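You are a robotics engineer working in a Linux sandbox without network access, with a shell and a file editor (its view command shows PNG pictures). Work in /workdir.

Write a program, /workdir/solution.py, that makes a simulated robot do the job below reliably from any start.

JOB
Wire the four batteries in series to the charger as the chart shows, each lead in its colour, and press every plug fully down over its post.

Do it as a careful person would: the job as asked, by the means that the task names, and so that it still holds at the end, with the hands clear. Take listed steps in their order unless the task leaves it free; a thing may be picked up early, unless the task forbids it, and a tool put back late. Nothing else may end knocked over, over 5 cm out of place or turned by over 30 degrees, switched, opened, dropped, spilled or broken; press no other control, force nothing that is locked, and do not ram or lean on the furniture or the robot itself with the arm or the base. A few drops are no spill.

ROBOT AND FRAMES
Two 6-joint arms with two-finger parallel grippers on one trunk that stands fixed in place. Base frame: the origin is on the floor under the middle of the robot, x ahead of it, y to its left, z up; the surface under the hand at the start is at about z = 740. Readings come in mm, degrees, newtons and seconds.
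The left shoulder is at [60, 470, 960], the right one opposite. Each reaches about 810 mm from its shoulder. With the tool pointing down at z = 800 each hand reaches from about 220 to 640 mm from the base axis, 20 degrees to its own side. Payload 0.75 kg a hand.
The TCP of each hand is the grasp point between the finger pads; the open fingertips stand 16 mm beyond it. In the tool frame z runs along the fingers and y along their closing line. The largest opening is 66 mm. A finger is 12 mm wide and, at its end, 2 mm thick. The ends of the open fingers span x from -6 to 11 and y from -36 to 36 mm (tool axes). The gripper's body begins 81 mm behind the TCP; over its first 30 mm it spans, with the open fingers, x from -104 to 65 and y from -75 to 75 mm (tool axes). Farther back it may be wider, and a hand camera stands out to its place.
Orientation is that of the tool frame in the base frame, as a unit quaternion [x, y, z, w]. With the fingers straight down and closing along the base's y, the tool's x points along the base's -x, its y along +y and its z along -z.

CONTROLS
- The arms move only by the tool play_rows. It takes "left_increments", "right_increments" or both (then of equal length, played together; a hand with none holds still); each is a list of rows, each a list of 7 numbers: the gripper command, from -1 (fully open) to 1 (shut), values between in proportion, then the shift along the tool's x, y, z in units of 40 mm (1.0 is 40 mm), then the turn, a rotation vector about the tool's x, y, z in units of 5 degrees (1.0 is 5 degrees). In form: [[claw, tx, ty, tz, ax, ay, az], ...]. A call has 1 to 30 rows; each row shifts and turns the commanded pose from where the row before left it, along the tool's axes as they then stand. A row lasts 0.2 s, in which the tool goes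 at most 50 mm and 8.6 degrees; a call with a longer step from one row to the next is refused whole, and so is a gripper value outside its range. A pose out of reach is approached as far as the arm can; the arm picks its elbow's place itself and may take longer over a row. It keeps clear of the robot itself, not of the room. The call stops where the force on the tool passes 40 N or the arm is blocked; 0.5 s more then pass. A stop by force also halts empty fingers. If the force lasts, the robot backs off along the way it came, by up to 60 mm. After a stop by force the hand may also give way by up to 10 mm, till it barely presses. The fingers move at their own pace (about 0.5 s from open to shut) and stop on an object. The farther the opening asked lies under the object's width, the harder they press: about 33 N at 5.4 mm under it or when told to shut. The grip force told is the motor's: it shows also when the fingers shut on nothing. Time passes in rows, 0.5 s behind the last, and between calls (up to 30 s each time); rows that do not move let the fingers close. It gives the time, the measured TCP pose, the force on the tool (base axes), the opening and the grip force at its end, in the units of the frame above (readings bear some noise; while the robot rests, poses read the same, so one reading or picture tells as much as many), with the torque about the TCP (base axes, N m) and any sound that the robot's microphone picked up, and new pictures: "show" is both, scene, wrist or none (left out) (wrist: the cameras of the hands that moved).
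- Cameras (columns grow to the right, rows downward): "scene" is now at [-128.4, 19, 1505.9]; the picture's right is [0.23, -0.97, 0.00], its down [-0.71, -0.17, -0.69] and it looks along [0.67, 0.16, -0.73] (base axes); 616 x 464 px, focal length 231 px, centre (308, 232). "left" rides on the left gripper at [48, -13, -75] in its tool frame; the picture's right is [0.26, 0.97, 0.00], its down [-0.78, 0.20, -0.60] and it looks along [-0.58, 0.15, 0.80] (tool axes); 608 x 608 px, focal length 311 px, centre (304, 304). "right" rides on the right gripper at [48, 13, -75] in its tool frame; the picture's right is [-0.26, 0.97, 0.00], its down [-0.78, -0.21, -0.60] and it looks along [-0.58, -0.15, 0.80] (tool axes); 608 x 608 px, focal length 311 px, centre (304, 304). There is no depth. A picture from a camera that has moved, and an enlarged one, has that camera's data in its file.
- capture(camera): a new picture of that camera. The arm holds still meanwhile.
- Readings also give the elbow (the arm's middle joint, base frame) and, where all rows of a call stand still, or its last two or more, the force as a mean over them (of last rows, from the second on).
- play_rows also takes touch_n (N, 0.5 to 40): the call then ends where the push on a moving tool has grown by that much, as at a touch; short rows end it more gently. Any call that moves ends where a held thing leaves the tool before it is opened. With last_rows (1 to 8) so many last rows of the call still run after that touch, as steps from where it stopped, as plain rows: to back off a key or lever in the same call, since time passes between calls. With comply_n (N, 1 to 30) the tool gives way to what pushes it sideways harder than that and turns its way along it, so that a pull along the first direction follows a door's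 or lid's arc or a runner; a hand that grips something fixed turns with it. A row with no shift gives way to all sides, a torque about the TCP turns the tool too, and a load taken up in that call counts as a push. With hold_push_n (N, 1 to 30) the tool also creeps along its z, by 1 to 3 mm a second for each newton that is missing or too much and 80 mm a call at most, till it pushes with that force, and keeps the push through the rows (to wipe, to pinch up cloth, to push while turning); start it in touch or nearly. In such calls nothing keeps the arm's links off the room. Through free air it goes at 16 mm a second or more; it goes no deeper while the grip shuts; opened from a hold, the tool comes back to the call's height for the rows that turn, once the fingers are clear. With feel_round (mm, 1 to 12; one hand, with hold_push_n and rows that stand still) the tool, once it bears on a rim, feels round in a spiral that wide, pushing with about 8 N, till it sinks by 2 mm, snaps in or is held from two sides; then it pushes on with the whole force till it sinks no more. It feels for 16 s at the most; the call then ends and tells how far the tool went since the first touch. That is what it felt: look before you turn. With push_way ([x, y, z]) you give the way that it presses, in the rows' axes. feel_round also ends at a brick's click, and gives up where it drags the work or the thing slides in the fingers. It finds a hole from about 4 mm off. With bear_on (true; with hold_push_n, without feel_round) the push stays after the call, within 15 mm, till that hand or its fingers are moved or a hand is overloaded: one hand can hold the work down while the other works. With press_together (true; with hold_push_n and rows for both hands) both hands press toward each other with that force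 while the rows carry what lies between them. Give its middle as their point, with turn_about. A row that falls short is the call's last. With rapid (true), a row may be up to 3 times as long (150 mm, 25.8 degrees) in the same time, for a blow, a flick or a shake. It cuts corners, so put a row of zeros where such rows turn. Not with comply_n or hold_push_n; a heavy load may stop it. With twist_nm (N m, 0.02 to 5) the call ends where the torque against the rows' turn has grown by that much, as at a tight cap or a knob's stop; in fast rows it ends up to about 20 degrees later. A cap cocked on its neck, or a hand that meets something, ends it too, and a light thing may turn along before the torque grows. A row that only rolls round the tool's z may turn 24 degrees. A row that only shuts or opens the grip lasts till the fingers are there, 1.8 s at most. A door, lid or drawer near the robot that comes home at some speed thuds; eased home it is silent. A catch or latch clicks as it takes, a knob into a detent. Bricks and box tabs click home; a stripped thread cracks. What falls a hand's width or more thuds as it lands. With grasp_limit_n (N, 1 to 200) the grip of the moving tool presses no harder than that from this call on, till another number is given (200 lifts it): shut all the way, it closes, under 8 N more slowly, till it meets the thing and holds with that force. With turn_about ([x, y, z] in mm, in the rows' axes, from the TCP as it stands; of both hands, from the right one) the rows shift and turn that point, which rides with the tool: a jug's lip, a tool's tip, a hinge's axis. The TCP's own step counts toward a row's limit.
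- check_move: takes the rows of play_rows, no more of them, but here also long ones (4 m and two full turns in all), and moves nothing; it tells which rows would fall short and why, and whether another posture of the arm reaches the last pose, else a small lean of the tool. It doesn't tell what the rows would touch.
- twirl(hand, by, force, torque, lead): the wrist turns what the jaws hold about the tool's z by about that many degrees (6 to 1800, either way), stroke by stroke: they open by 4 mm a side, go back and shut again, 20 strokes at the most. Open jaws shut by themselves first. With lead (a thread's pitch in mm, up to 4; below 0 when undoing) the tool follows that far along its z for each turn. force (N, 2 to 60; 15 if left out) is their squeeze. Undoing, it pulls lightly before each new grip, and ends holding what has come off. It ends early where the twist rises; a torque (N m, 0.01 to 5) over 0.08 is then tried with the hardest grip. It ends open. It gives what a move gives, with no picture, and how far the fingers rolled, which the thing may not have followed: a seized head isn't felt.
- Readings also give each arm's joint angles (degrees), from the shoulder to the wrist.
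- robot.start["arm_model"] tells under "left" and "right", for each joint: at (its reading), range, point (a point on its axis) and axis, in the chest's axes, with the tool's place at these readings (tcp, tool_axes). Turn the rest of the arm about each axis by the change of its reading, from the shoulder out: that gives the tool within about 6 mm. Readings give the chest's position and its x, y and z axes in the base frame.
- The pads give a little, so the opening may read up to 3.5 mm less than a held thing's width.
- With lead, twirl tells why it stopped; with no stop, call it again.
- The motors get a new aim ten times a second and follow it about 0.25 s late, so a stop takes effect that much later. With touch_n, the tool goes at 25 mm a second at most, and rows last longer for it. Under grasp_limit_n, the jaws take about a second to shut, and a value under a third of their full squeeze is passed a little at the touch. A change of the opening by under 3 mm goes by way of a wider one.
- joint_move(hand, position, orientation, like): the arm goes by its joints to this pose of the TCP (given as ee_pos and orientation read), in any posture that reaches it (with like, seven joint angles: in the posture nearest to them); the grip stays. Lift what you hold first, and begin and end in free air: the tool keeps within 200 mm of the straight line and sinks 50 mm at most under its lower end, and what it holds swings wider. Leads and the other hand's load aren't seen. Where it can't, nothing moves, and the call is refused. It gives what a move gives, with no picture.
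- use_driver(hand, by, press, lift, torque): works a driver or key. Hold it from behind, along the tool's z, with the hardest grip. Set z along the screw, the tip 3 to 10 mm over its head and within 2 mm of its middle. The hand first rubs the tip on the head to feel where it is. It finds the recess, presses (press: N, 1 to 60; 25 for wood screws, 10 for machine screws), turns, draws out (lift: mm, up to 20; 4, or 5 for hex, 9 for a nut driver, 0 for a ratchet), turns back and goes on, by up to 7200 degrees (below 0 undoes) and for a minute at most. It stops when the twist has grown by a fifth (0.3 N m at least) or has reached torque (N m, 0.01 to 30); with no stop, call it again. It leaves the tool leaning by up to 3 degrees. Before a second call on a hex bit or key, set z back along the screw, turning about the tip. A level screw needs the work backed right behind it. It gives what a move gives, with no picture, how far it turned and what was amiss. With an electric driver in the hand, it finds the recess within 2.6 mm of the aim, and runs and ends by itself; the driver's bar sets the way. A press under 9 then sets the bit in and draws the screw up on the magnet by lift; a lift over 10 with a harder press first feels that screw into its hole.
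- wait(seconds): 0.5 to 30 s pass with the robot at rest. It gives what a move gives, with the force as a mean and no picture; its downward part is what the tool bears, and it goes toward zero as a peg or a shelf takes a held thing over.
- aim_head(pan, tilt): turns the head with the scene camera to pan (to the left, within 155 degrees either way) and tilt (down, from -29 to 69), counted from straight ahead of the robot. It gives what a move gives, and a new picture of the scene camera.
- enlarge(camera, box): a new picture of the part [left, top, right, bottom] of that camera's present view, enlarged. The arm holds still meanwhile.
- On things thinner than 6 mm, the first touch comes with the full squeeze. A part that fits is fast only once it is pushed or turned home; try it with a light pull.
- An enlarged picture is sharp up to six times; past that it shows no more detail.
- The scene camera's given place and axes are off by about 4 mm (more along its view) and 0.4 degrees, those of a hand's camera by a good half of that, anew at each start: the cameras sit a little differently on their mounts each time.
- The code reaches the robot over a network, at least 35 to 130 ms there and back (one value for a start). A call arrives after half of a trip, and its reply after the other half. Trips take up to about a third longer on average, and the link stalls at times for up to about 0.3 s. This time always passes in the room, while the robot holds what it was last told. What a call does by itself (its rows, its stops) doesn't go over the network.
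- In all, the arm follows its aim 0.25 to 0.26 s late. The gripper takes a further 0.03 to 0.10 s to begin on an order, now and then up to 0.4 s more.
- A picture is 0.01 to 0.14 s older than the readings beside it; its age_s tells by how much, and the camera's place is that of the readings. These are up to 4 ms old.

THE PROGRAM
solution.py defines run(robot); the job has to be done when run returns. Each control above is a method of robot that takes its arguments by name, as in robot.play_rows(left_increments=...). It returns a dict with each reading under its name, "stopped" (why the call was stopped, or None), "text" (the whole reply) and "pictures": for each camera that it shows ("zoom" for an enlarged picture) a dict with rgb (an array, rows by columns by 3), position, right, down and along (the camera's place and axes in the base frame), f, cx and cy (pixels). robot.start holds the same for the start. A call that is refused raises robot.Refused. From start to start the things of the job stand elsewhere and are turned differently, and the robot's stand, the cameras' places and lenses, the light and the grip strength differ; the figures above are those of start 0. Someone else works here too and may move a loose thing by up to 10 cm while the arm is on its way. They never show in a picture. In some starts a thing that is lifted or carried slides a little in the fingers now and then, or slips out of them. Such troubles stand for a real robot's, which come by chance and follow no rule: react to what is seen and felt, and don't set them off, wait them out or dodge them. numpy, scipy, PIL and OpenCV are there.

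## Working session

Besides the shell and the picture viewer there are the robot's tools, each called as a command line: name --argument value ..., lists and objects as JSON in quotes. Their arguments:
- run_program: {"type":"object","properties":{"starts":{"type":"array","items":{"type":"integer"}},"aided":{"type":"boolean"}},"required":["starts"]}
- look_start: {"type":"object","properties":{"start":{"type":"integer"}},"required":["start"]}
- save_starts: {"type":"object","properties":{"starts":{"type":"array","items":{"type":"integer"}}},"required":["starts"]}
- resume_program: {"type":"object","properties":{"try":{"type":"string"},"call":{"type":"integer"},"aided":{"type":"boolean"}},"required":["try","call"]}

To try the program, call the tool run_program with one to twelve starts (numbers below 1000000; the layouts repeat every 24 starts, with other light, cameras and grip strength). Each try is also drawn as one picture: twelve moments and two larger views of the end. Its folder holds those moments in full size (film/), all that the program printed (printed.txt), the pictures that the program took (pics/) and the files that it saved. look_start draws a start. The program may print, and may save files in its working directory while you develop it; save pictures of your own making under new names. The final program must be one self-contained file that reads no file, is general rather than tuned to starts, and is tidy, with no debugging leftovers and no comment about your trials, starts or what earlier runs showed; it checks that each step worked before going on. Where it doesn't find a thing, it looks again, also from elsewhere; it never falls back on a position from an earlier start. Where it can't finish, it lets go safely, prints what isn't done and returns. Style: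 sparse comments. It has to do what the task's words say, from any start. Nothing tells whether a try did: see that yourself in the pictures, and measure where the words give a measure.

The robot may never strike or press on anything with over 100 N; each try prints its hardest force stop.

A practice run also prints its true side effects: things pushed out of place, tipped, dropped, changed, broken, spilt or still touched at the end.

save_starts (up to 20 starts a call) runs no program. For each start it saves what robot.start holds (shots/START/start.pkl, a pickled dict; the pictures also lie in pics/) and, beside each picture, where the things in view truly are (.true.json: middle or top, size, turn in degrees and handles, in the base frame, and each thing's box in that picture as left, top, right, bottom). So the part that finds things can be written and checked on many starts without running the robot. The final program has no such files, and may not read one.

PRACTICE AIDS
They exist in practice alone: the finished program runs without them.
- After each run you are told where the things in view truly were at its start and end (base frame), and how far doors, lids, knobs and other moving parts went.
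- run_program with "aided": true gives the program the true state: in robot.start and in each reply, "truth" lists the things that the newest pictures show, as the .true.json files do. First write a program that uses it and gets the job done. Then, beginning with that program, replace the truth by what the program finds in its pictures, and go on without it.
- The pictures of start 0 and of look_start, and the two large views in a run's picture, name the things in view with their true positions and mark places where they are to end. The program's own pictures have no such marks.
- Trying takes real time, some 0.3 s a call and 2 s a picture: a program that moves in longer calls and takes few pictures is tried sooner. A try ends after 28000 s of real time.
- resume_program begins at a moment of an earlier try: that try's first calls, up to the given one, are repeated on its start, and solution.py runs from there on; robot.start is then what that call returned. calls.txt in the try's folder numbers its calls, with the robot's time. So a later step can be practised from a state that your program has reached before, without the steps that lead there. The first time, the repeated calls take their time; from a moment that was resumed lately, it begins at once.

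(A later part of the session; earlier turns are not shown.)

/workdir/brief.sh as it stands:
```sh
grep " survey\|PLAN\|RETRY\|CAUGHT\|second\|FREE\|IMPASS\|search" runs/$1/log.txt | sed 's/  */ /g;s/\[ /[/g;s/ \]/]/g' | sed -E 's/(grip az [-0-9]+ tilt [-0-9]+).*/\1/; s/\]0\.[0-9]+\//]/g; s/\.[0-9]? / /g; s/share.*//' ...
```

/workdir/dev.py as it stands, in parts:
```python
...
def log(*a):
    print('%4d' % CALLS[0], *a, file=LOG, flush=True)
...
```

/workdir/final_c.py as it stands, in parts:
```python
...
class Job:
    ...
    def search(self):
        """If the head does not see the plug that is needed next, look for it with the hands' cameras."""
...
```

run_program --starts '[2400,2403,2405,2417,2419,2423]'

```text
start 2400: the program ran to its end; ended at 916 s after 466 calls; force stops 0; side effects: none; picture: runs/054_start2400/film.png
truly, at the start (base frame, mm): red lead middle [422.0, 259.0, 746.0]; red plug middle [407.0, 364.0, 755.0], turned -85.0 degrees; red plug middle [426.0, 154.0, 755.0], turned 95.0 degrees; yellow lead middle [364.0, 142.0, 746.0]; yellow plug middle [381.0, 246.0, 755.0], turned -97.0 degrees; yellow plug middle [354.0, 37.0, 755.0], turned 82.0 degrees; yellow lead middle [409.0, -6.0, 746.0]; yellow plug middle [405.0, 99.0, 755.0], turned -90.0 degrees; yellow plug middle [405.0, -112.0, 755.0], turned 88.0 degrees; yellow lead middle [362.0, -153.0, 746.0]; yellow plug middle [402.0, -55.0, 755.0], turned -110.0 degrees; yellow plug middle [333.0, -254.0, 755.0], turned 70.0 degrees; black lead middle [372.0, -203.0, 746.0]; black plug middle [327.0, -107.0, 755.0], turned -67.0 degrees; black plug middle [408.0, -302.0, 755.0], turned 113.0 degrees
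truly, at the end (base frame, mm): red lead middle [518.0, 179.0, 845.0]; red plug middle [551.0, 225.0, 850.0], turned 178.0 degrees; red plug middle [593.0, 134.0, 850.0], turned 163.0 degrees; yellow lead middle [515.0, -7.0, 835.0]; yellow plug middle [509.0, 35.0, 850.0], turned -155.0 degrees; yellow plug middle [593.0, -55.0, 850.0], turned 151.0 degrees; yellow lead middle [505.0, 72.0, 842.0]; yellow plug middle [592.0, 38.0, 850.0], turned 178.0 degrees; yellow plug middle [509.0, 132.0, 850.0], turned -168.0 degrees; yellow lead middle [525.0, -148.0, 855.0]; yellow plug middle [512.0, -62.0, 850.0], turned -99.0 degrees; yellow plug middle [594.0, -156.0, 850.0], turned -136.0 degrees; black lead middle [534.0, -215.0, 835.0]; black plug middle [514.0, -157.0, 850.0], turned -81.0 degrees; black plug middle [551.0, -245.0, 850.0], turned 179.0 degrees
All plugs are down on their posts.

start 2403: the program ran to its end; ended at 856 s after 443 calls; force stops 0; side effects: none; picture: runs/054_start2403/film.png
truly, at the start (base frame, mm): red lead middle [477.0, 270.0, 746.0]; red plug middle [520.0, 367.0, 755.0], turned -117.0 degrees; red plug middle [426.0, 178.0, 755.0], turned 63.0 degrees; yellow lead middle [313.0, 43.0, 746.0]; yellow plug middle [312.0, 149.0, 755.0], turned -87.0 degrees; yellow plug middle [322.0, -62.0, 755.0], turned 93.0 degrees; yellow lead middle [401.0, -15.0, 746.0]; yellow plug middle [378.0, 88.0, 755.0], turned -79.0 degrees; yellow plug middle [414.0, -120.0, 755.0], turned 99.0 degrees; yellow lead middle [389.0, -135.0, 746.0]; yellow plug middle [398.0, -30.0, 755.0], turned -90.0 degrees; yellow plug middle [389.0, -240.0, 755.0], turned 87.0 degrees; black lead middle [404.0, -279.0, 746.0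]; black plug middle [409.0, -174.0, 755.0], turned -95.0 degrees; black plug middle [389.0, -384.0, 755.0], turned 85.0 degrees
truly, at the end (base frame, mm): red lead middle [520.0, 170.0, 850.0]; red plug middle [550.0, 225.0, 850.0], turned 180.0 degrees; red plug middle [593.0, 132.0, 850.0], turned -171.0 degrees; yellow lead middle [505.0, 74.0, 842.0]; yellow plug middle [509.0, 132.0, 850.0], turned -172.0 degrees; yellow plug middle [593.0, 38.0, 850.0], turned 176.0 degrees; yellow lead middle [510.0, -29.0, 856.0]; yellow plug middle [509.0, 36.0, 850.0], turned -155.0 degrees; yellow plug middle [592.0, -57.0, 850.0], turned 177.0 degrees; yellow lead middle [538.0, -126.0, 843.0]; yellow plug middle [593.0, -151.0, 850.0], turned 159.0 degrees; yellow plug middle [512.0, -62.0, 850.0], turned -101.0 degrees; black lead middle [506.0, -218.0, 821.0]; black plug middle [551.0, -246.0, 850.0], turned -172.0 degrees; black plug middle [512.0, -157.0, 850.0], turned -102.0 degrees
All plugs are down on their posts.

start 2405: the program ran to its end; ended at 1001 s after 486 calls; force stops 0; side effects: none; picture: runs/054_start2405/film.png
truly, at the start (base frame, mm): red lead middle [447.0, 306.0, 746.0]; red plug middle [472.0, 408.0, 755.0], turned -107.0 degrees; red plug middle [411.0, 206.0, 755.0], turned 73.0 degrees; yellow lead middle [358.0, 156.0, 746.0]; yellow plug middle [339.0, 259.0, 755.0], turned -77.0 degrees; yellow plug middle [386.0, 54.0, 755.0], turned 103.0 degrees; yellow lead middle [409.0, 33.0, 746.0]; yellow plug middle [382.0, 135.0, 755.0], turned -78.0 degrees; yellow plug middle [428.0, -71.0, 755.0], turned 103.0 degrees; yellow lead middle [358.0, -176.0, 746.0]; yellow plug middle [384.0, -73.0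, 755.0], turned -102.0 degrees; yellow plug middle [342.0, -280.0, 755.0], turned 79.0 degrees; black lead middle [331.0, -266.0, 745.0]; black plug middle [322.0, -161.0, 755.0], turned -89.0 degrees; black plug middle [330.0, -371.0, 755.0], turned 93.0 degrees
truly, at the end (base frame, mm): red lead middle [481.0, 217.0, 791.0]; red plug middle [551.0, 225.0, 850.0], turned 178.0 degrees; red plug middle [465.0, 151.0, 750.0], turned 106.0 degrees; yellow lead middle [506.0, 76.0, 844.0]; yellow plug middle [509.0, 132.0, 850.0], turned -172.0 degrees; yellow plug middle [593.0, 39.0, 850.0], turned 161.0 degrees; yellow lead middle [547.0, -18.0, 844.0]; yellow plug middle [512.0, 33.0, 850.0], turned -98.0 degrees; yellow plug middle [593.0, -58.0, 850.0], turned -179.0 degrees; yellow lead middle [539.0, -124.0, 846.0]; yellow plug middle [512.0, -62.0, 850.0], turned -102.0 degrees; yellow plug middle [593.0, -154.0, 850.0], turned -166.0 degrees; black lead middle [522.0, -200.0, 840.0]; black plug middle [511.0, -156.0, 850.0], turned -118.0 degrees; black plug middle [551.0, -244.0, 850.0], turned 172.0 degrees
Starting the step anew: the right arm stopped: stopped in row 6 (right hand): the held thing left the tool; the commanded pose is now the measured one
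Starting the step anew: the yellow plug cannot go onto 3 + the way it is held
Starting the step anew: the fingers missed the yellow plug
Starting the step anew: the fingers missed the yellow plug
Starting the step anew: the fingers missed the yellow plug
Starting the step anew: the fingers missed the red plug
Starting the step anew: the fingers missed the red plug
Starting the step anew: the fingers missed the red plug
Not done: no plug is known to be fully down on 1 +

start 2417: the program ran to its end; ended at 664 s after 351 calls; force stops 0; side effects: none; picture: runs/054_start2417/film.png
truly, at the start (base frame, mm): red lead middle [362.0, 203.0, 746.0]; red plug middle [335.0, 305.0, 755.0], turned -78.0 degrees; red plug middle [380.0, 99.0, 755.0], turned 102.0 degrees; yellow lead middle [336.0, 151.0, 746.0]; yellow plug middle [355.0, 255.0, 755.0], turned -98.0 degrees; yellow plug middle [326.0, 46.0, 755.0], turned 82.0 degrees; yellow lead middle [433.0, -16.0, 746.0]; yellow plug middle [433.0, 89.0, 755.0], turned -92.0 degrees; yellow plug middle [425.0, -121.0, 755.0], turned 88.0 degrees; yellow lead middle [358.0, -154.0, 746.0]; yellow plug middle [334.0, -51.0, 755.0], turned -74.0 degrees; yellow plug middle [392.0, -254.0, 755.0], turned 106.0 degrees; black lead middle [454.0, -343.0, 746.0]; black plug middle [445.0, -238.0, 755.0], turned -88.0 degrees; black plug middle [453.0, -449.0, 755.0], turned 92.0 degrees
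truly, at the end (base frame, mm): red lead middle [523.0, 171.0, 839.0]; red plug middle [593.0, 132.0, 850.0], turned -168.0 degrees; red plug middle [550.0, 226.0, 850.0], turned 171.0 degrees; yellow lead middle [505.0, 74.0, 841.0]; yellow plug middle [508.0, 132.0, 850.0], turned -173.0 degrees; yellow plug middle [593.0, 38.0, 850.0], turned 172.0 degrees; yellow lead middle [544.0, -15.0, 844.0]; yellow plug middle [512.0, 33.0, 850.0], turned -101.0 degrees; yellow plug middle [593.0, -55.0, 850.0], turned 155.0 degrees; yellow lead middle [515.0, -141.0, 845.0]; yellow plug middle [512.0, -62.0, 850.0], turned -102.0 degrees; yellow plug middle [593.0, -153.0, 850.0], turned -170.0 degrees; black plug middle [552.0, -242.0, 850.0], turned 143.0 degrees; black plug middle [515.0, -157.0, 850.0], turned -71.0 degrees
All plugs are down on their posts.

start 2419: the program ran to its end; ended at 958 s after 467 calls; force stops 0; side effects: none; picture: runs/054_start2419/film.png
truly, at the start (base frame, mm): red lead middle [352.0, 197.0, 745.0]; red plug middle [367.0, 301.0, 755.0], turned -101.0 degrees; red plug middle [328.0, 94.0, 755.0], turned 80.0 degrees; yellow lead middle [336.0, 108.0, 745.0]; yellow plug middle [365.0, 209.0, 756.0], turned -103.0 degrees; yellow plug middle [317.0, 4.0, 755.0], turned 78.0 degrees; yellow lead middle [417.0, 6.0, 746.0]; yellow plug middle [405.0, 110.0, 755.0], turned -86.0 degrees; yellow plug middle [420.0, -100.0, 755.0], turned 94.0 degrees; yellow lead middle [425.0, -254.0, 746.0]; yellow plug middle [366.0, -167.0, 755.0], turned -53.0 degrees; yellow plug middle [492.0, -336.0, 755.0], turned 127.0 degrees; black lead middle [444.0, -336.0, 746.0]; black plug middle [426.0, -232.0,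 755.0], turned -83.0 degrees; black plug middle [454.0, -441.0, 755.0], turned 98.0 degrees
truly, at the end (base frame, mm): red lead middle [521.0, 169.0, 850.0]; red plug middle [551.0, 225.0, 850.0], turned 180.0 degrees; red plug middle [593.0, 131.0, 850.0], turned -161.0 degrees; yellow lead middle [545.0, 107.0, 842.0]; yellow plug middle [592.0, 38.0, 850.0], turned 176.0 degrees; yellow plug middle [514.0, 137.0, 850.0], turned 81.0 degrees; yellow lead middle [545.0, -13.0, 844.0]; yellow plug middle [512.0, 33.0, 850.0], turned -100.0 degrees; yellow plug middle [593.0, -55.0, 850.0], turned 145.0 degrees; yellow lead middle [517.0, -145.0, 847.0]; yellow plug middle [512.0, -62.0, 850.0], turned -102.0 degrees; yellow plug middle [593.0, -154.0, 850.0], turned -158.0 degrees; black lead middle [522.0, -207.0, 844.0]; black plug middle [551.0, -244.0, 850.0], turned 172.0 degrees; black plug middle [512.0, -157.0, 850.0], turned -108.0 degrees
All plugs are down on their posts.

start 2423: the program ran to its end; ended at 927 s after 464 calls; force stops 0; side effects: none; picture: runs/054_start2423/film.png
truly, at the start (base frame, mm): red lead middle [440.0, 293.0, 746.0]; red plug middle [454.0, 397.0, 755.0], turned -100.0 degrees; red plug middle [416.0, 190.0, 755.0], turned 80.0 degrees; yellow lead middle [423.0, 225.0, 746.0]; yellow plug middle [484.0, 311.0, 755.0], turned -123.0 degrees; yellow plug middle [369.0, 134.0, 755.0], turned 57.0 degrees; yellow lead middle [441.0, 25.0, 746.0]; yellow plug middle [445.0, 131.0, 755.0], turned -95.0 degrees; yellow plug middle [429.0, -80.0, 755.0], turned 86.0 degrees; yellow lead middle [428.0, -257.0, 746.0]; yellow plug middle [379.0, -164.0, 755.0], turned -60.0 degrees; yellow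 plug middle [487.0, -345.0, 755.0], turned 121.0 degrees; black lead middle [373.0, -208.0, 746.0]; black plug middle [385.0, -103.0, 755.0], turned -99.0 degrees; black plug middle [352.0, -312.0, 755.0], turned 81.0 degrees
truly, at the end (base frame, mm): red lead middle [518.0, 177.0, 839.0]; red plug middle [593.0, 134.0, 850.0], turned 168.0 degrees; red plug middle [550.0, 225.0, 850.0], turned 180.0 degrees; yellow lead middle [511.0, 69.0, 840.0]; yellow plug middle [593.0, 36.0, 850.0], turned -155.0 degrees; yellow plug middle [508.0, 132.0, 850.0], turned -173.0 degrees; yellow lead middle [548.0, -117.0, 845.0]; yellow plug middle [513.0, -62.0, 850.0], turned -91.0 degrees; yellow plug middle [593.0, -151.0, 850.0], turned 158.0 degrees; yellow lead middle [531.0, -30.0, 860.0]; yellow plug middle [512.0, 33.0, 850.0], turned -103.0 degrees; yellow plug middle [593.0, -57.0, 850.0], turned 177.0 degrees; black lead middle [491.0, -225.0, 850.0]; black plug middle [551.0, -244.0, 850.0], turned 166.0 degrees; black plug middle [512.0, -157.0, 850.0], turned -109.0 degrees
All plugs are down on their posts.
```

```bash
cd /workdir; python3 fin.py; sh brief.sh 054_start2405 | cut -c1-200; grep -n "near\|width\|RETRY\|inspect\|PLAN" runs/054_start2405/log.txt | sed 's/  */ /g' | cut -c1-200 | grep -B8 "missed" | head -90
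```

```text
unused ['_', '__init__'] attrs []
undefined []
1884 lines; long: []
 6 survey r[470 408]3~0 r[407 198]1~0 y[334 260]2~1 y[426 -78]2~0 y[382 -73]1~1 y[378 136]1~0 y[339 -288]1~1 y[384 46]2~1 b[320 -160]1~0 b[328 -379]3~0.8
 6 CAUGHT yellow [338 -288 755.2] black [-6 3.7] 0
 6 PLAN right black p[328 -379 755.5] tilt 3 boot 90/-2 -> [345 -450 756.] boot 70 lay 70 cost 3 grip az 180 tilt 30
 27 survey r[470 408]3~0 r[407 198]1~0 y[334 260]2~1 y[426 -78]2~1 y[364 -95]1~0 y[378 136]1~1 y[458 -284]3~0 y[384 46]2~1 b[435 -247]90~0 b[369 -453]90~0.9
 27 PLAN right black p[369 -452 751.] tilt 90 boot 55/-5 -> charger - boot 170 lay -145 cost 19 grip az -80 tilt 50
 58 survey r[470 408]3~0 r[407 198]1~0 y[334 260]2~1 y[426 -78]2~1 y[364 -95]1~1 y[378 136]1~1 y[384 46]2~1 y[459 -285]22~1 b[425 -310]90~0.9
 58 FREE charger - D 142 az -154 p[424 -309 751.] tilt 90 boot 68/2 top rel -48 
 58 PLAN right black p[424 -309 751.] tilt 90 boot 68/2 -> 4 - boot -120 cost 3 grip az 90 tilt 50
 88 survey r[470 408]3~0 r[407 198]1~0 y[334 260]2~1 y[426 -78]2~1 y[363 -95]1~0 y[378 136]1~1 y[458 -284]2~0 y[384 46]2~1.0
 88 PLAN right yellow p[363 -94 755.2] tilt 1 boot -73/-0 -> 3 - boot -100 lay -145 cost 4 grip az 180 tilt 30
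 120 survey r[470 408]3~0 r[407 198]1~0 y[334 260]2~1 y[426 -78]2~1 y[378 136]1~1 y[384 46]2~1 y[395 -172]90~1.0
 120 FREE 3 - D 161 az -136 p[395 -172 751.] tilt 90 boot -23/13 top rel 23 
 120 PLAN right yellow p[395 -172 751.] tilt 90 boot -23/13 -> 4 + boot -160 cost 6 grip az -110 tilt 50
 125 RETRY the right arm stopped: stopped in row 6 (right hand): the held thing left the tool; the commanded pose is now the measured one
 132 survey r[470 408]3~0 r[407 198]1~0 y[334 260]2~1 y[426 -78]2~1 y[378 136]1~1 y[384 46]2~1 y[420 -225]90~1.0
 132 FREE 3 - D 187 az -119 p[419 -224 751.] tilt 90 boot 38/12 top rel 67 
 132 PLAN right yellow p[419 -224 751.] tilt 90 boot 38/12 -> 4 + boot -160 cost 9 grip az -100 tilt 60
 164 survey r[470 408]3~0 r[407 198]1~0 y[334 260]2~1 y[426 -78]2~1 y[378 136]1~1 y[384 46]2~1.0
 164 PLAN left yellow p[378 135 755.3] tilt 1 boot -75/0 -> 2 - boot -100 lay -145 cost 11 grip az 70 tilt 30
 194 survey r[470 408]3~0 r[407 198]1~0 y[334 260]2~1 y[384 46]2~1 y[394 -75]90~1.0
 194 FREE 2 - D 160 az -137 p[393 -74 751.] tilt 90 boot -14/6 top rel 33 
 194 PLAN left yellow p[510 34 850.] tilt 0 boot -100/0 -> 2 - boot -100 cost 5 grip az 10 tilt 30
 214 survey r[470 408]3~0 r[407 198]1~0 y[334 260]2~1 y[384 46]2~1 y[394 -75]90~1.0
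 214 FREE 2 - D 160 az -137 p[393 -74 751.] tilt 90 boot -15/15 top rel 32 
 214 PLAN left yellow p[510 34 850.] tilt 0 boot -97/0 -> 2 - boot -97 cost 5 grip az 10 tilt 30
 253 survey r[470 408]3~0 r[407 198]1~0 y[334 260]1~1 y[384 46]2~1 y[423 -68]90~1.0
 253 FREE 2 - D 134 az -131 p[423 -68 751.] tilt 90 boot 3/88 top rel 42 
 253 PLAN right yellow p[423 -68 751.] tilt 90 boot 3/88 -> 3 + boot 170 cost 7 grip az -170 tilt 50
 254 second 12 stand inf
 258 RETRY the yellow plug cannot go onto 3 + the way it is held
 266 survey r[470 408]3~0 r[407 198]1~0 y[334 260]2~1 y[384 46]2~1 y[423 -65]90~1.0
 266 FREE 2 - D 133 az -131 p[423 -65 751.] tilt 90 boot -22/89 top rel 32 
 266 PLAN right yellow p[423 -65 751.] tilt 90 boot -22/89 -> 3 + boot -180 cost 5 grip az 180 tilt 50
 296 survey r[470 408]3~0 r[407 198]1~0 y[334 260]1~1 y[384 46]2~1.0
 296 PLAN left yellow p[334 259 755.3] tilt 1 boot -74/-0 -> 1 - boot -170 lay -125 cost 5 grip az 160 tilt 35
 326 survey r[470 408]3~0 r[407 198]1~0 y[404 19]90~1.0
 326 FREE 1 - D 154 az -134 p[403 18 751.] tilt 90 boot 94/24 top rel -41 
 326 PLAN left yellow p[403 18 751.] tilt 90 boot 94/24 -> 2 + boot 170 cost 4 grip az 110 tilt 50
 331 RETRY the fingers missed the yellow plug
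 338 survey r[470 408]3~0 r[407 198]1~0 y[417 20]90~1.0
 338 FREE 1 - D 144 az -131 p[417 20 751.] tilt 90 boot 103/13 top rel -36 
 338 PLAN left yellow p[417 20 751.] tilt 90 boot 103/13 -> 2 + boot -180 cost 5 grip az 100 tilt 50
 343 RETRY the fingers missed the yellow plug
 350 survey r[470 408]3~0 r[407 198]1~0 y[440 11]90~1.0
 350 FREE 1 - D 138 az -121 p[440 10 751.] tilt 90 boot 103/3 top rel -46 
 350 PLAN left yellow p[440 10 751.] tilt 90 boot 103/3 -> 2 + boot -170 cost 7 grip az 90 tilt 50
 355 RETRY the fingers missed the yellow plug
 362 survey r[470 408]3~0 r[407 198]1~0 y[462 17]90~1.0
 362 FREE 1 - D 122 az -113 p[462 16 751.] tilt 90 boot 125/5 top rel -32 
 362 second 12 stand 8.6
 362 PLAN right yellow p[462 16 751.] tilt 90 boot 125/5 -> [341 99 758.9] boot 10 cost 8 grip az 100 tilt 55
 364 second 14 stand 8.3
 379 survey r[470 408]3~0 r[407 198]1~0 y[334 97]40~1.0
 379 FREE 1 - D 179 az -170 p[334 96 758.6] tilt 40 boot 26/34 top rel -21 
 379 PLAN left yellow p[334 96 758.6] tilt 40 boot 26/34 -> 2 + boot 170 cost 0 grip az 160 tilt 35
 418 survey r[470 408]3~0 r[407 198]1~0.9
 418 PLAN left red p[469 408 755.6] tilt 3 boot -103/-2 -> charger + boot -180 lay -135 cost 6 grip az 160 tilt 25
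 452 survey r[425 131]90~1.0
 452 FREE charger + D 157 az -145 p[425 130 751.] tilt 90 boot 100/0 top rel -26 
 452 PLAN left red p[425 130 751.] tilt 90 boot 100/0 -> 1 + boot -180 cost 4 grip az 90 tilt 50
 458 RETRY the fingers missed the red plug
 465 survey r[450 134]90~1.0
 465 FREE charger + D 135 az -140 p[450 134 751.] tilt 90 boot 132/12 top rel 2 
 465 PLAN left red p[450 134 751.] tilt 90 boot 132/12 -> 1 + boot 170 cost 6 grip az 100 tilt 50
 470 RETRY the fingers missed the red plug
 477 survey r[457 140]90~1.0
 477 FREE charger + D 126 az -140 p[456 139 751.] tilt 90 boot 108/-12 top rel -23 
 477 PLAN left red p[456 139 751.] tilt 90 boot 108/-12 -> 1 + boot -170 cost 7 grip az 80 tilt 50
 482 RETRY the fingers missed the red plug
418: 299 near 28 79/92 p[334.5 259.8 755.2] tilt 1 boot -75/1 miss [ -6.1 -0.1 -29.2] F [ 1.2 -1.9 3.2] 
419: 300 near 0 82/105 p[334.5 259.8 755.2] tilt 0 boot -74/0 miss [ 0.6 0.1 -0.9] F [ 2.1 -2.2 3.3] 
420: 301 width 20.4
465: 326 PLAN left yellow p[403.6 18.7 751. ] tilt 90 boot 94/24 -> 2 + boot 170 cost 4.3 grip az 110 tilt 50 [-67. 62. 67. 49. 54. 75.]
466: 328 inspect 0.71 p[401.3 17.4 749.2] tilt 90 boot 94/24 off [-2.3 -1.3 -1.8]
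467: 329 near 28 69/100 p[403.6 18.7 751. ] tilt 90 boot 95/20 miss [ 7.2 3.5 -27.2] F [-3.3 6.3 3.4] 
468: 330 near 0 91/130 p[403.6 18.7 751. ] tilt 90 boot 95/20 miss [-2.1 1.2 -1.3] F [ 0.3 -2. 2.8] 
469: 331 width 0.0
470: 331 RETRY the fingers missed the yellow plug
481: 338 PLAN left yellow p[417.1 20.2 751. ] tilt 90 boot 103/13 -> 2 + boot -180 cost 5.9 grip az 100 tilt 50 [-65. 66. 58. 45. 61. 74.]
482: 340 inspect 0.73 p[415.6 18.5 748.9] tilt 90 boot 104/15 off [-1.4 -1.7 -2.1]
483: 341 near 28 72/99 p[417.1 20.2 751. ] tilt 89 boot 104/15 miss [ 7.3 2.5 -30.2] F [-4.6 9.6 3.3] 
484: 342 near 0 91/125 p[417.1 20.2 751. ] tilt 89 boot 104/16 miss [ 1.4 2.2 -1.4] F [-5. 9.9 3.5] 
485: 343 width 0.1
486: 343 RETRY the fingers missed the yellow plug
497: 350 PLAN left yellow p[440. 10.8 751. ] tilt 90 boot 103/3 -> 2 + boot -170 cost 7.3 grip az 90 tilt 50 [-64. 70. 50. 44. 63. 78.]
498: 352 inspect 0.74 p[438. 9. 749.7] tilt 90 boot 106/6 off [-2. -1.8 -1.3]
499: 353 near 28 73/99 p[440. 10.8 751. ] tilt 88 boot 106/6 miss [ 7.1 0.5 -29.3] F [-5.5 10.9 2.3] 
500: 354 near 0 90/126 p[440. 10.8 751. ] tilt 88 boot 106/7 miss [ 0.6 1.3 -1.3] F [-6. 10.3 3.6] 
501: 355 width 0.0
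502: 355 RETRY the fingers missed the yellow plug
--
595: 423 near 0 88/110 p[469.6 408.1 755.1] tilt 1 boot -105/1 miss [ 1.5 -1.1 -0.2] F [ 1.1 -0.4 2.4] 
596: 424 width 20.0
658: 452 PLAN left red p[425.2 130.8 751. ] tilt 90 boot 100/0 -> 1 + boot -180 cost 4.7 grip az 90 tilt 50 [-58. 50. 93. 63. 41. 57.]
659: 454 inspect 0.74 p[423.3 130.1 749.8] tilt 90 boot 100/-0 off [-1.9 -0.7 -1.2]
660: 455 near 28 74/99 p[425.2 130.8 751. ] tilt 89 boot 100/-0 miss [ 7.5 1. -27.7] F [-1.3 1.4 2. ] 
661: 456 near 0 90/126 p[425.2 130.8 751. ] tilt 87 boot 99/4 miss [ 2.6 3.6 -1.7] F [-4.2 5.3 3.2] 
662: 457 near 0 94/128 p[425.2 130.8 751. ] tilt 87 boot 99/6 miss [ 1.1 1.9 -0.7] F [-4.6 5.2 3.5] 
663: 458 width 0.0
664: 458 RETRY the fingers missed the red plug
677: 465 PLAN left red p[450.2 134.3 751. ] tilt 90 boot 132/12 -> 1 + boot 170 cost 6.5 grip az 100 tilt 50 [-56. 63. 63. 40. 69. 58.]
678: 467 inspect 0.75 p[449.6 131.3 749.8] tilt 90 boot 133/13 off [-0.6 -3. -1.2]
679: 468 near 28 74/99 p[450.2 134.3 751. ] tilt 89 boot 133/12 miss [ 7.6 4. -31. ] F [-5.8 8. 2.3] 
680: 469 near 0 95/128 p[450.2 134.3 751. ] tilt 89 boot 133/12 miss [ 0.9 1.4 -0.7] F [ 0.2 -1. 3.2] 
681: 470 width 0.0
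682: 470 RETRY the fingers missed the red plug
695: 477 PLAN left red p[456.8 139.5 751. ] tilt 90 boot 108/-12 -> 1 + boot -170 cost 7.9 grip az 80 tilt 50 [-54. 53. 86. 59. 44. 57.]
696: 479 inspect 0.73 p[454.6 138.2 749.8] tilt 90 boot 108/-13 off [-2.2 -1.4 -1.2]
697: 480 near 28 75/100 p[456.8 139.5 751. ] tilt 88 boot 108/-9 miss [ 6.1 -1. -27.6] F [-5. 5.6 3.8] 
698: 481 near 0 91/128 p[456.8 139.5 751. ] tilt 87 boot 108/-8 miss [-0.6 0.9 -0.6] F [-4. 6.6 3.7] 
699: 482 width 0.2
700: 482 RETRY the fingers missed the red plug
```

```bash
cd /workdir; grep "tips" runs/054_*/log.txt; ls runs/054_start2405/pics | wc -l; ls runs/054_start2405/pics | grep png | sed -n '195,215p'; sed -n '325,335p' runs/054_start2405/calls.txt | cut -c1-150; cat mont.py; cat pk.py
```

```text
runs/054_start2400/log.txt:   0    tips left [ 2.2  0.  -0.6] [[259.5 393. ]]
runs/054_start2400/log.txt:   0    tips right [ 5.  -1.9  1.1] [[263.3 412. ]]
runs/054_start2403/log.txt:   0    tips left [ 2.6 -2.   0.6] [[235.3 392. ]]
runs/054_start2403/log.txt:   0    tips right [ 3.7 -0.8  5.2] [[238.3 398. ]]
runs/054_start2405/log.txt:   0    tips left [3.3 2.2 0.5] [[160.6 413. ]]
runs/054_start2405/log.txt:   0    tips right [2.  1.7 2.5] [[249.2 385. ]]
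runs/054_start2417/log.txt:   0    tips left [3.6 0.8 0. ] [[255.8 402. ]]
runs/054_start2417/log.txt:   0    tips right [4.3 0.3 2.2] [[250.9 400. ]]
runs/054_start2419/log.txt:   0    tips left [ 1.4 -1.1  2. ] [[246.4 390. ]]
runs/054_start2419/log.txt:   0    tips right [5.  3.2 2.8] [[253.3 382. ]]
runs/054_start2423/log.txt:   0    tips left [ 3.9 -0.4 -1.4] [[263.4 402. ]]
runs/054_start2423/log.txt:   0    tips right [3.1 1.1 2. ] [[251.7 388. ]]
458
467_left.png
468_left.png
469_left.png
470_left.png
472_left.png
475_left.png
476_left.png
477_left.png
478_left.png
479_left.png
480_left.png
481_left.png
482_left.png
483_left.png
491_left.png
494_left.png
498_zoom.png
499_zoom.png
500_zoom.png
502_left.png
504_left.png
325 645.7 s enlarge
326 645.9 s enlarge
327 654.2 s play_rows
328 657.0 s play_rows
329 659.2 s play_rows
330 660.7 s play_rows
331 662.5 s play_rows
332 664.1 s play_rows
333 665.8 s play_rows
334 672.4 s play_rows
335 675.3 s play_rows
import sys,cv2,numpy as np
def mont(files,cols,out,scale=1.0,labels=None):
    ims=[cv2.imread(f) if isinstance(f,str) else f for f in files]
    ims=[cv2.resize(i,None,fx=scale,fy=scale,interpolation=cv2.INTER_AREA if scale<1 else cv2.INTER_CUBIC) for i in ims]
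    h=max(i.shape[0] for i in ims);w=max(i.shape[1] for i in ims)
    rows=(len(ims)+cols-1)//cols
    M=np.zeros((rows*h,cols*w,3),np.uint8)
    for k,i in enumerate(ims):
        i=i.copy()
        if labels: cv2.putText(i,str(labels[k]),(4,16),0,0.55,(255,0,255),2)
        M[k//cols*h:k//cols*h+i.shape[0],k%cols*w:k%cols*w+i.shape[1]]=i
    cv2.imwrite(out,M)
if __name__=='__main__':
    import os
    mont(sys.argv[4:],int(sys.argv[2]),sys.argv[1],float(sys.argv[3]),[os.path.basename(f)[:-4] for f in sys.argv[4:]])
# pk.py run cols scale ids... : montage of chosen pictures (wrist ones turned upright)
import sys,glob
from mont import *
d=glob.glob('runs/'+sys.argv[1])[-1];fs=[glob.glob(d+'/pics/%03d_*.png'%int(i))[0] for i in sys.argv[4:]]
ims=[cv2.imread(f) for f in fs]
mont([cv2.rotate(i,cv2.ROTATE_180)[170:560,90:520] if i.shape[0]==608 else i for i in ims],int(sys.argv[2]),'viz/a.png',float(sys.argv[3]),sys.argv[4:])
```

```bash
cd /workdir; cat > t57.py <<'EOF'
import glob,re,numpy as np
rows=[]
for f in sorted(glob.glob('runs/0[345]*/log.txt')):
    if int(f[5:8])<33: continue
    L=open(f).read().split('\n'); plan=None; tips={}
    for i,l in enumerate(L):
        m=re.search(r'tips (\w+) \[(.*?)\]',l)
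        if m: tips[m[1]]=m[2]
        if ' PLAN ' in l: plan=l; near=None
        if ' near ' in l: near=l
        if ' width ' in l and plan and near:
            w=float(l.split()[-1]); m=re.search(r'PLAN (\w+) (\w+) p\[(.*?)\] tilt (\d+) boot (\S+)/(\S+).*grip az (\S+) tilt (\S+)',plan)
            held=next((x for x in L[i+1:i+3] if ' held ' in x),'')
            h=re.search(r'held \[(.*?)\] \[(.*?)\]',held)
            rows.append((f[5:-8],l.split()[0],m[1],int(m[4]),int(m[6]),int(m[7]),int(m[8]),w,re.search(r'miss \[(.*?)\]',near)[1],h and h[1],h and h[2],tips.get(m[1])))
top=[r for r in rows if 30<abs(r[5])<150]
print(len(rows),len(top),'missed top',sum(r[7]<17 for r in top),'missed other',sum(r[7]<17 for r in rows)-sum(r[7]<17 for r in top), 'lying top', sum(r[3]>45 for r in top))
for r in rows:
    if r[7]<17: print(*r,sep=' | ')
print()
for r in top[-70:]:
    if r[3]>45: print(*r,sep=' | ')
EOF
python3 t57.py | sed 's/  */ /g'
```

```text
693 335 missed top 7 missed other 0 lying top 278
038_start101 | 132 | right | 90 | 28 | -120 | 50 | 0.0 | -2.6 -0.9 -1.4 | None | None | 7.8 2.2 -0.1
054_start2405 | 331 | left | 90 | 24 | 110 | 50 | 0.0 | -2.1 1.2 -1.3 | None | None | 3.3 2.2 0.5
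054_start2405 | 343 | left | 90 | 13 | 100 | 50 | 0.1 | 1.4 2.2 -1.4 | None | None | 3.3 2.2 0.5
054_start2405 | 355 | left | 90 | 3 | 90 | 50 | 0.0 | 0.6 1.3 -1.3 | None | None | 3.3 2.2 0.5
054_start2405 | 458 | left | 90 | 0 | 90 | 50 | 0.0 | 1.1 1.9 -0.7 | None | None | 3.3 2.2 0.5
054_start2405 | 470 | left | 90 | 12 | 100 | 50 | 0.0 | 0.9 1.4 -0.7 | None | None | 3.3 2.2 0.5
054_start2405 | 482 | left | 90 | -12 | 80 | 50 | 0.2 | -0.6 0.9 -0.6 | None | None | 3.3 2.2 0.5

053_start1013 | 69 | right | 90 | -5 | -80 | 50 | 20.6 | 1.9 0.6 0.6 | 7.1 0.2 17. | -43.6 0.4 -37.1 | 6.9 1.9 -0.6
053_start1013 | 194 | left | 90 | 23 | 70 | -45 | 20.4 | -0.2 -2.1 -0.9 | -8.6 -0. 19.2 | 40.8 -0.1 -40.3 | 2. 1.5 3.8
053_start1013 | 297 | left | 90 | 8 | 100 | 50 | 20.3 | -0.5 0.9 0.8 | 8.6 -0.3 17.6 | -44. 0.5 -36.8 | 2. 1.5 3.8
053_start1013 | 382 | left | 90 | 1 | 90 | 50 | 20.4 | 0.4 1.2 -0.2 | 9.1 -0.1 17.9 | -43.6 0.4 -37.2 | 2. 1.5 3.8
053_start1025 | 65 | right | 90 | 2 | -90 | 50 | 20.4 | 1.4 1.6 0.4 | 7.1 0.2 17. | -43.2 0.5 -37.6 | 3.2 4. -1.3
053_start1025 | 128 | right | 90 | 41 | -130 | 50 | 20.5 | -2.1 -0.8 0.5 | 9.8 0.1 18.1 | -43.3 0.5 -37.5 | 3.2 4. -1.3
053_start1025 | 193 | right | 90 | 4 | -100 | 50 | 20.3 | 0.7 0.7 -1.2 | 8.5 0.2 18.7 | -43.3 0.2 -37.5 | 3.2 4. -1.3
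053_start1025 | 257 | left | 90 | 6 | 100 | 55 | 20.3 | 2.2 -0.1 -0.2 | 7.3 -0.2 16.9 | -47.8 0. -31.7 | 3.9 -2.7 1.5
053_start1025 | 321 | left | 90 | -15 | 70 | 50 | 20.1 | 0.2 1.1 1. | 8.2 -0.2 16.6 | -43.7 0.2 -37.1 | 3.9 -2.7 1.5
054_start2400 | 43 | right | 90 | 35 | -120 | 50 | 20.6 | 0.1 -1.9 2.3 | 9. 0.2 15.7 | -43.3 -0.4 -37.5 | 5. -1.9 1.1
054_start2400 | 127 | right | 90 | -4 | -90 | 50 | 20.2 | 2.3 -0.2 0.7 | 6.8 0.2 16.5 | -44.1 0.2 -36.6 | 5. -1.9 1.1
054_start2400 | 227 | left | 90 | -4 | -90 | 55 | 20.4 | 1.2 1.6 -1.9 | 9.2 0.1 17.1 | -46.6 1. -33.3 | 2.2 0. -0.6
054_start2400 | 291 | right | 90 | 17 | -40 | 0 | 29.7 | 0.5 1.4 0.9 | -0.6 -0.1 7.9 | 0.9 -57.3 0.1 | 5. -1.9 1.1
054_start2400 | 310 | left | 90 | 11 | -100 | 50 | 20.2 | -1. 1. -1.6 | 9.3 -0.2 20.1 | -43.5 2.2 -37.2 | 2.2 0. -0.6
054_start2400 | 370 | left | 90 | 6 | 100 | 50 | 20.3 | -0.2 3.4 -0.7 | 8.4 -0.5 19.3 | -43.9 1.7 -36.7 | 2.2 0. -0.6
054_start2400 | 434 | left | 90 | 8 | 100 | 50 | 20.4 | -1.5 0.6 0.2 | 10.1 -0.2 17.9 | -43.5 -0.3 -37.3 | 2.2 0. -0.6
054_start2403 | 62 | right | 90 | 36 | -130 | 50 | 20.5 | -1.3 -2.7 0.5 | 9.6 0.3 18.3 | -42.3 -0.4 -38.6 | 3.7 -0.8 5.2
054_start2403 | 127 | right | 90 | 42 | -140 | 50 | 21.0 | -2.4 0.7 0.6 | 5.1 0. 11.9 | -47. -0. -32.8 | 3.7 -0.8 5.2
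054_start2403 | 266 | right | 90 | 3 | 90 | 55 | 20.2 | 1.1 0.2 0.9 | 8.6 0.1 15.2 | -47.3 -1.5 -32.2 | 3.7 -0.8 5.2
054_start2403 | 343 | left | 90 | 17 | 110 | 50 | 20.8 | -0.7 1.9 -1.4 | 9.1 -0.7 19.7 | -43.8 2.9 -36.8 | 2.6 -2. 0.6
054_start2403 | 415 | left | 90 | -7 | 80 | 50 | 20.5 | 2.6 0.9 -1.1 | 6.8 -0.1 18.7 | -44.3 0.2 -36.4 | 2.6 -2. 0.6
054_start2405 | 31 | right | 90 | -5 | -80 | 50 | 20.3 | 0.1 0.8 1.4 | 8.4 0.1 16.3 | -44.4 1. -36.2 | 2. 1.7 2.5
054_start2405 | 63 | right | 90 | 2 | 90 | 50 | 20.6 | -0. -3.4 -1.2 | 8.5 0.6 19.7 | -43.9 -3.5 -36.7 | 2. 1.7 2.5
054_start2405 | 124 | right | 90 | 13 | -110 | 50 | 20.2 | -0.3 -1.4 1. | None | None | 2. 1.7 2.5
054_start2405 | 137 | right | 90 | 12 | -100 | 60 | 20.7 | -1.1 -1.1 1.8 | 11. 0.2 14. | -51.3 -0.2 -25.5 | 2. 1.7 2.5
054_start2405 | 331 | left | 90 | 24 | 110 | 50 | 0.0 | -2.1 1.2 -1.3 | None | None | 3.3 2.2 0.5
054_start2405 | 343 | left | 90 | 13 | 100 | 50 | 0.1 | 1.4 2.2 -1.4 | None | None | 3.3 2.2 0.5
054_start2405 | 355 | left | 90 | 3 | 90 | 50 | 0.0 | 0.6 1.3 -1.3 | None | None | 3.3 2.2 0.5
054_start2405 | 367 | right | 90 | 5 | 100 | 55 | 20.3 | -1.3 -0.8 2.4 | 10.4 0.1 14.1 | -50.4 -1.7 -27.2 | 2. 1.7 2.5
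054_start2405 | 458 | left | 90 | 0 | 90 | 50 | 0.0 | 1.1 1.9 -0.7 | None | None | 3.3 2.2 0.5
054_start2405 | 470 | left | 90 | 12 | 100 | 50 | 0.0 | 0.9 1.4 -0.7 | None | None | 3.3 2.2 0.5
054_start2405 | 482 | left | 90 | -12 | 80 | 50 | 0.2 | -0.6 0.9 -0.6 | None | None | 3.3 2.2 0.5
054_start2417 | 61 | right | 90 | -2 | -90 | 50 | 20.6 | 0.6 -0.3 0.3 | 8.4 0.2 17.2 | -44.4 -0.7 -36.3 | 4.3 0.3 2.2
054_start2417 | 123 | right | 90 | 13 | -100 | 50 | 20.5 | -0.1 -2. -0.8 | 8.8 0.4 18.6 | -44. -1.1 -36.7 | 4.3 0.3 2.2
054_start2417 | 194 | right | 90 | 30 | -120 | 50 | 20.4 | 0.8 -2.6 0.1 | 7.4 0.5 18.9 | -42.8 -1.5 -38.1 | 4.3 0.3 2.2
054_start2417 | 262 | left | 90 | 16 | 110 | 55 | 20.0 | 1.2 1.1 -0.6 | 8.6 -0.2 16.5 | -46.5 1.3 -33.4 | 3.6 0.8 0. 
054_start2417 | 323 | left | 90 | -2 | 80 | 50 | 20.4 | 0.1 2.1 -1.5 | 10.1 -0.7 19.1 | -43.1 2.9 -37.7 | 3.6 0.8 0. 
054_start2419 | 60 | right | 90 | -5 | 90 | 50 | 20.5 | 0.1 -2.4 -1.7 | 9.2 0.4 19.9 | -43.8 -2.3 -36.8 | 5. 3.2 2.8
054_start2419 | 124 | right | 90 | 20 | -110 | 50 | 20.3 | -2. -1.8 0.4 | 10.1 0.5 17.7 | -44.5 -1.7 -36.1 | 5. 3.2 2.8
054_start2419 | 203 | right | 90 | 12 | -100 | 50 | 20.2 | 0. -2. 0.5 | 8.8 0.6 17.8 | -44.3 -2.4 -36.2 | 5. 3.2 2.8
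054_start2419 | 237 | left | 90 | 32 | -130 | 55 | 20.2 | 0.8 0.7 -4.4 | 7.7 -0.3 22.2 | -45.5 1.1 -34.8 | 1.4 -1.1 2. 
054_start2419 | 254 | left | 90 | -12 | -105 | -75 | 20.5 | -1.1 -2.2 -0.5 | -8.9 0.2 14.5 | 54.7 -1.5 -17. | 1.4 -1.1 2. 
054_start2419 | 272 | left | 90 | 14 | 100 | 50 | 20.3 | 0.3 1.8 -0.1 | 8.5 -0.3 17.8 | -44.6 1.3 -36. | 1.4 -1.1 2. 
054_start2419 | 336 | left | 90 | -10 | 80 | 55 | 20.2 | -0.4 -0.9 0.6 | 9.6 0.1 16.8 | -48.5 0.9 -30.5 | 1.4 -1.1 2. 
054_start2419 | 391 | right | 90 | 33 | 120 | 50 | 20.1 | -1.1 0.2 -0.8 | 9.6 -0.2 18.6 | -43.7 -0.3 -37. | 5. 3.2 2.8
054_start2419 | 441 | left | 90 | -18 | 70 | 50 | 20.1 | -0.7 2.4 -1.4 | 9.8 -0.1 19.9 | -43.3 -0.7 -37.5 | 1.4 -1.1 2. 
054_start2423 | 85 | right | 90 | 1 | -100 | 55 | 20.3 | -0.5 0.6 -1. | 10.1 0.1 17.3 | -47.1 0.1 -32.6 | 3.1 1.1 2. 
054_start2423 | 175 | right | 90 | -1 | -90 | 50 | 20.6 | 0.6 -2.5 0.2 | 8.6 0.1 18.5 | -47.7 -2.1 -31.7 | 3.1 1.1 2. 
054_start2423 | 207 | right | 90 | 21 | 110 | 65 | 20.3 | 0.6 -1.1 -0.3 | 10.5 0. 14.7 | -52.8 -1.2 -22.3 | 3.1 1.1 2. 
054_start2423 | 255 | right | 90 | -18 | -70 | 50 | 19.9 | 0. 0.3 -0.5 | 8.5 0. 17.9 | -43.7 1.3 -37. | 3.1 1.1 2. 
054_start2423 | 349 | left | 90 | -13 | 80 | 55 | 20.1 | -1.4 -0.6 2.2 | 9.9 0.5 17.3 | -49. 0.3 -29.7 | 3.9 -0.4 -1.4
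054_start2423 | 421 | left | 90 | 7 | 100 | 50 | 20.5 | 2. 1.8 -0.8 | 7. -0.3 18.5 | -43.9 0.8 -36.8 | 3.9 -0.4 -1.4
```

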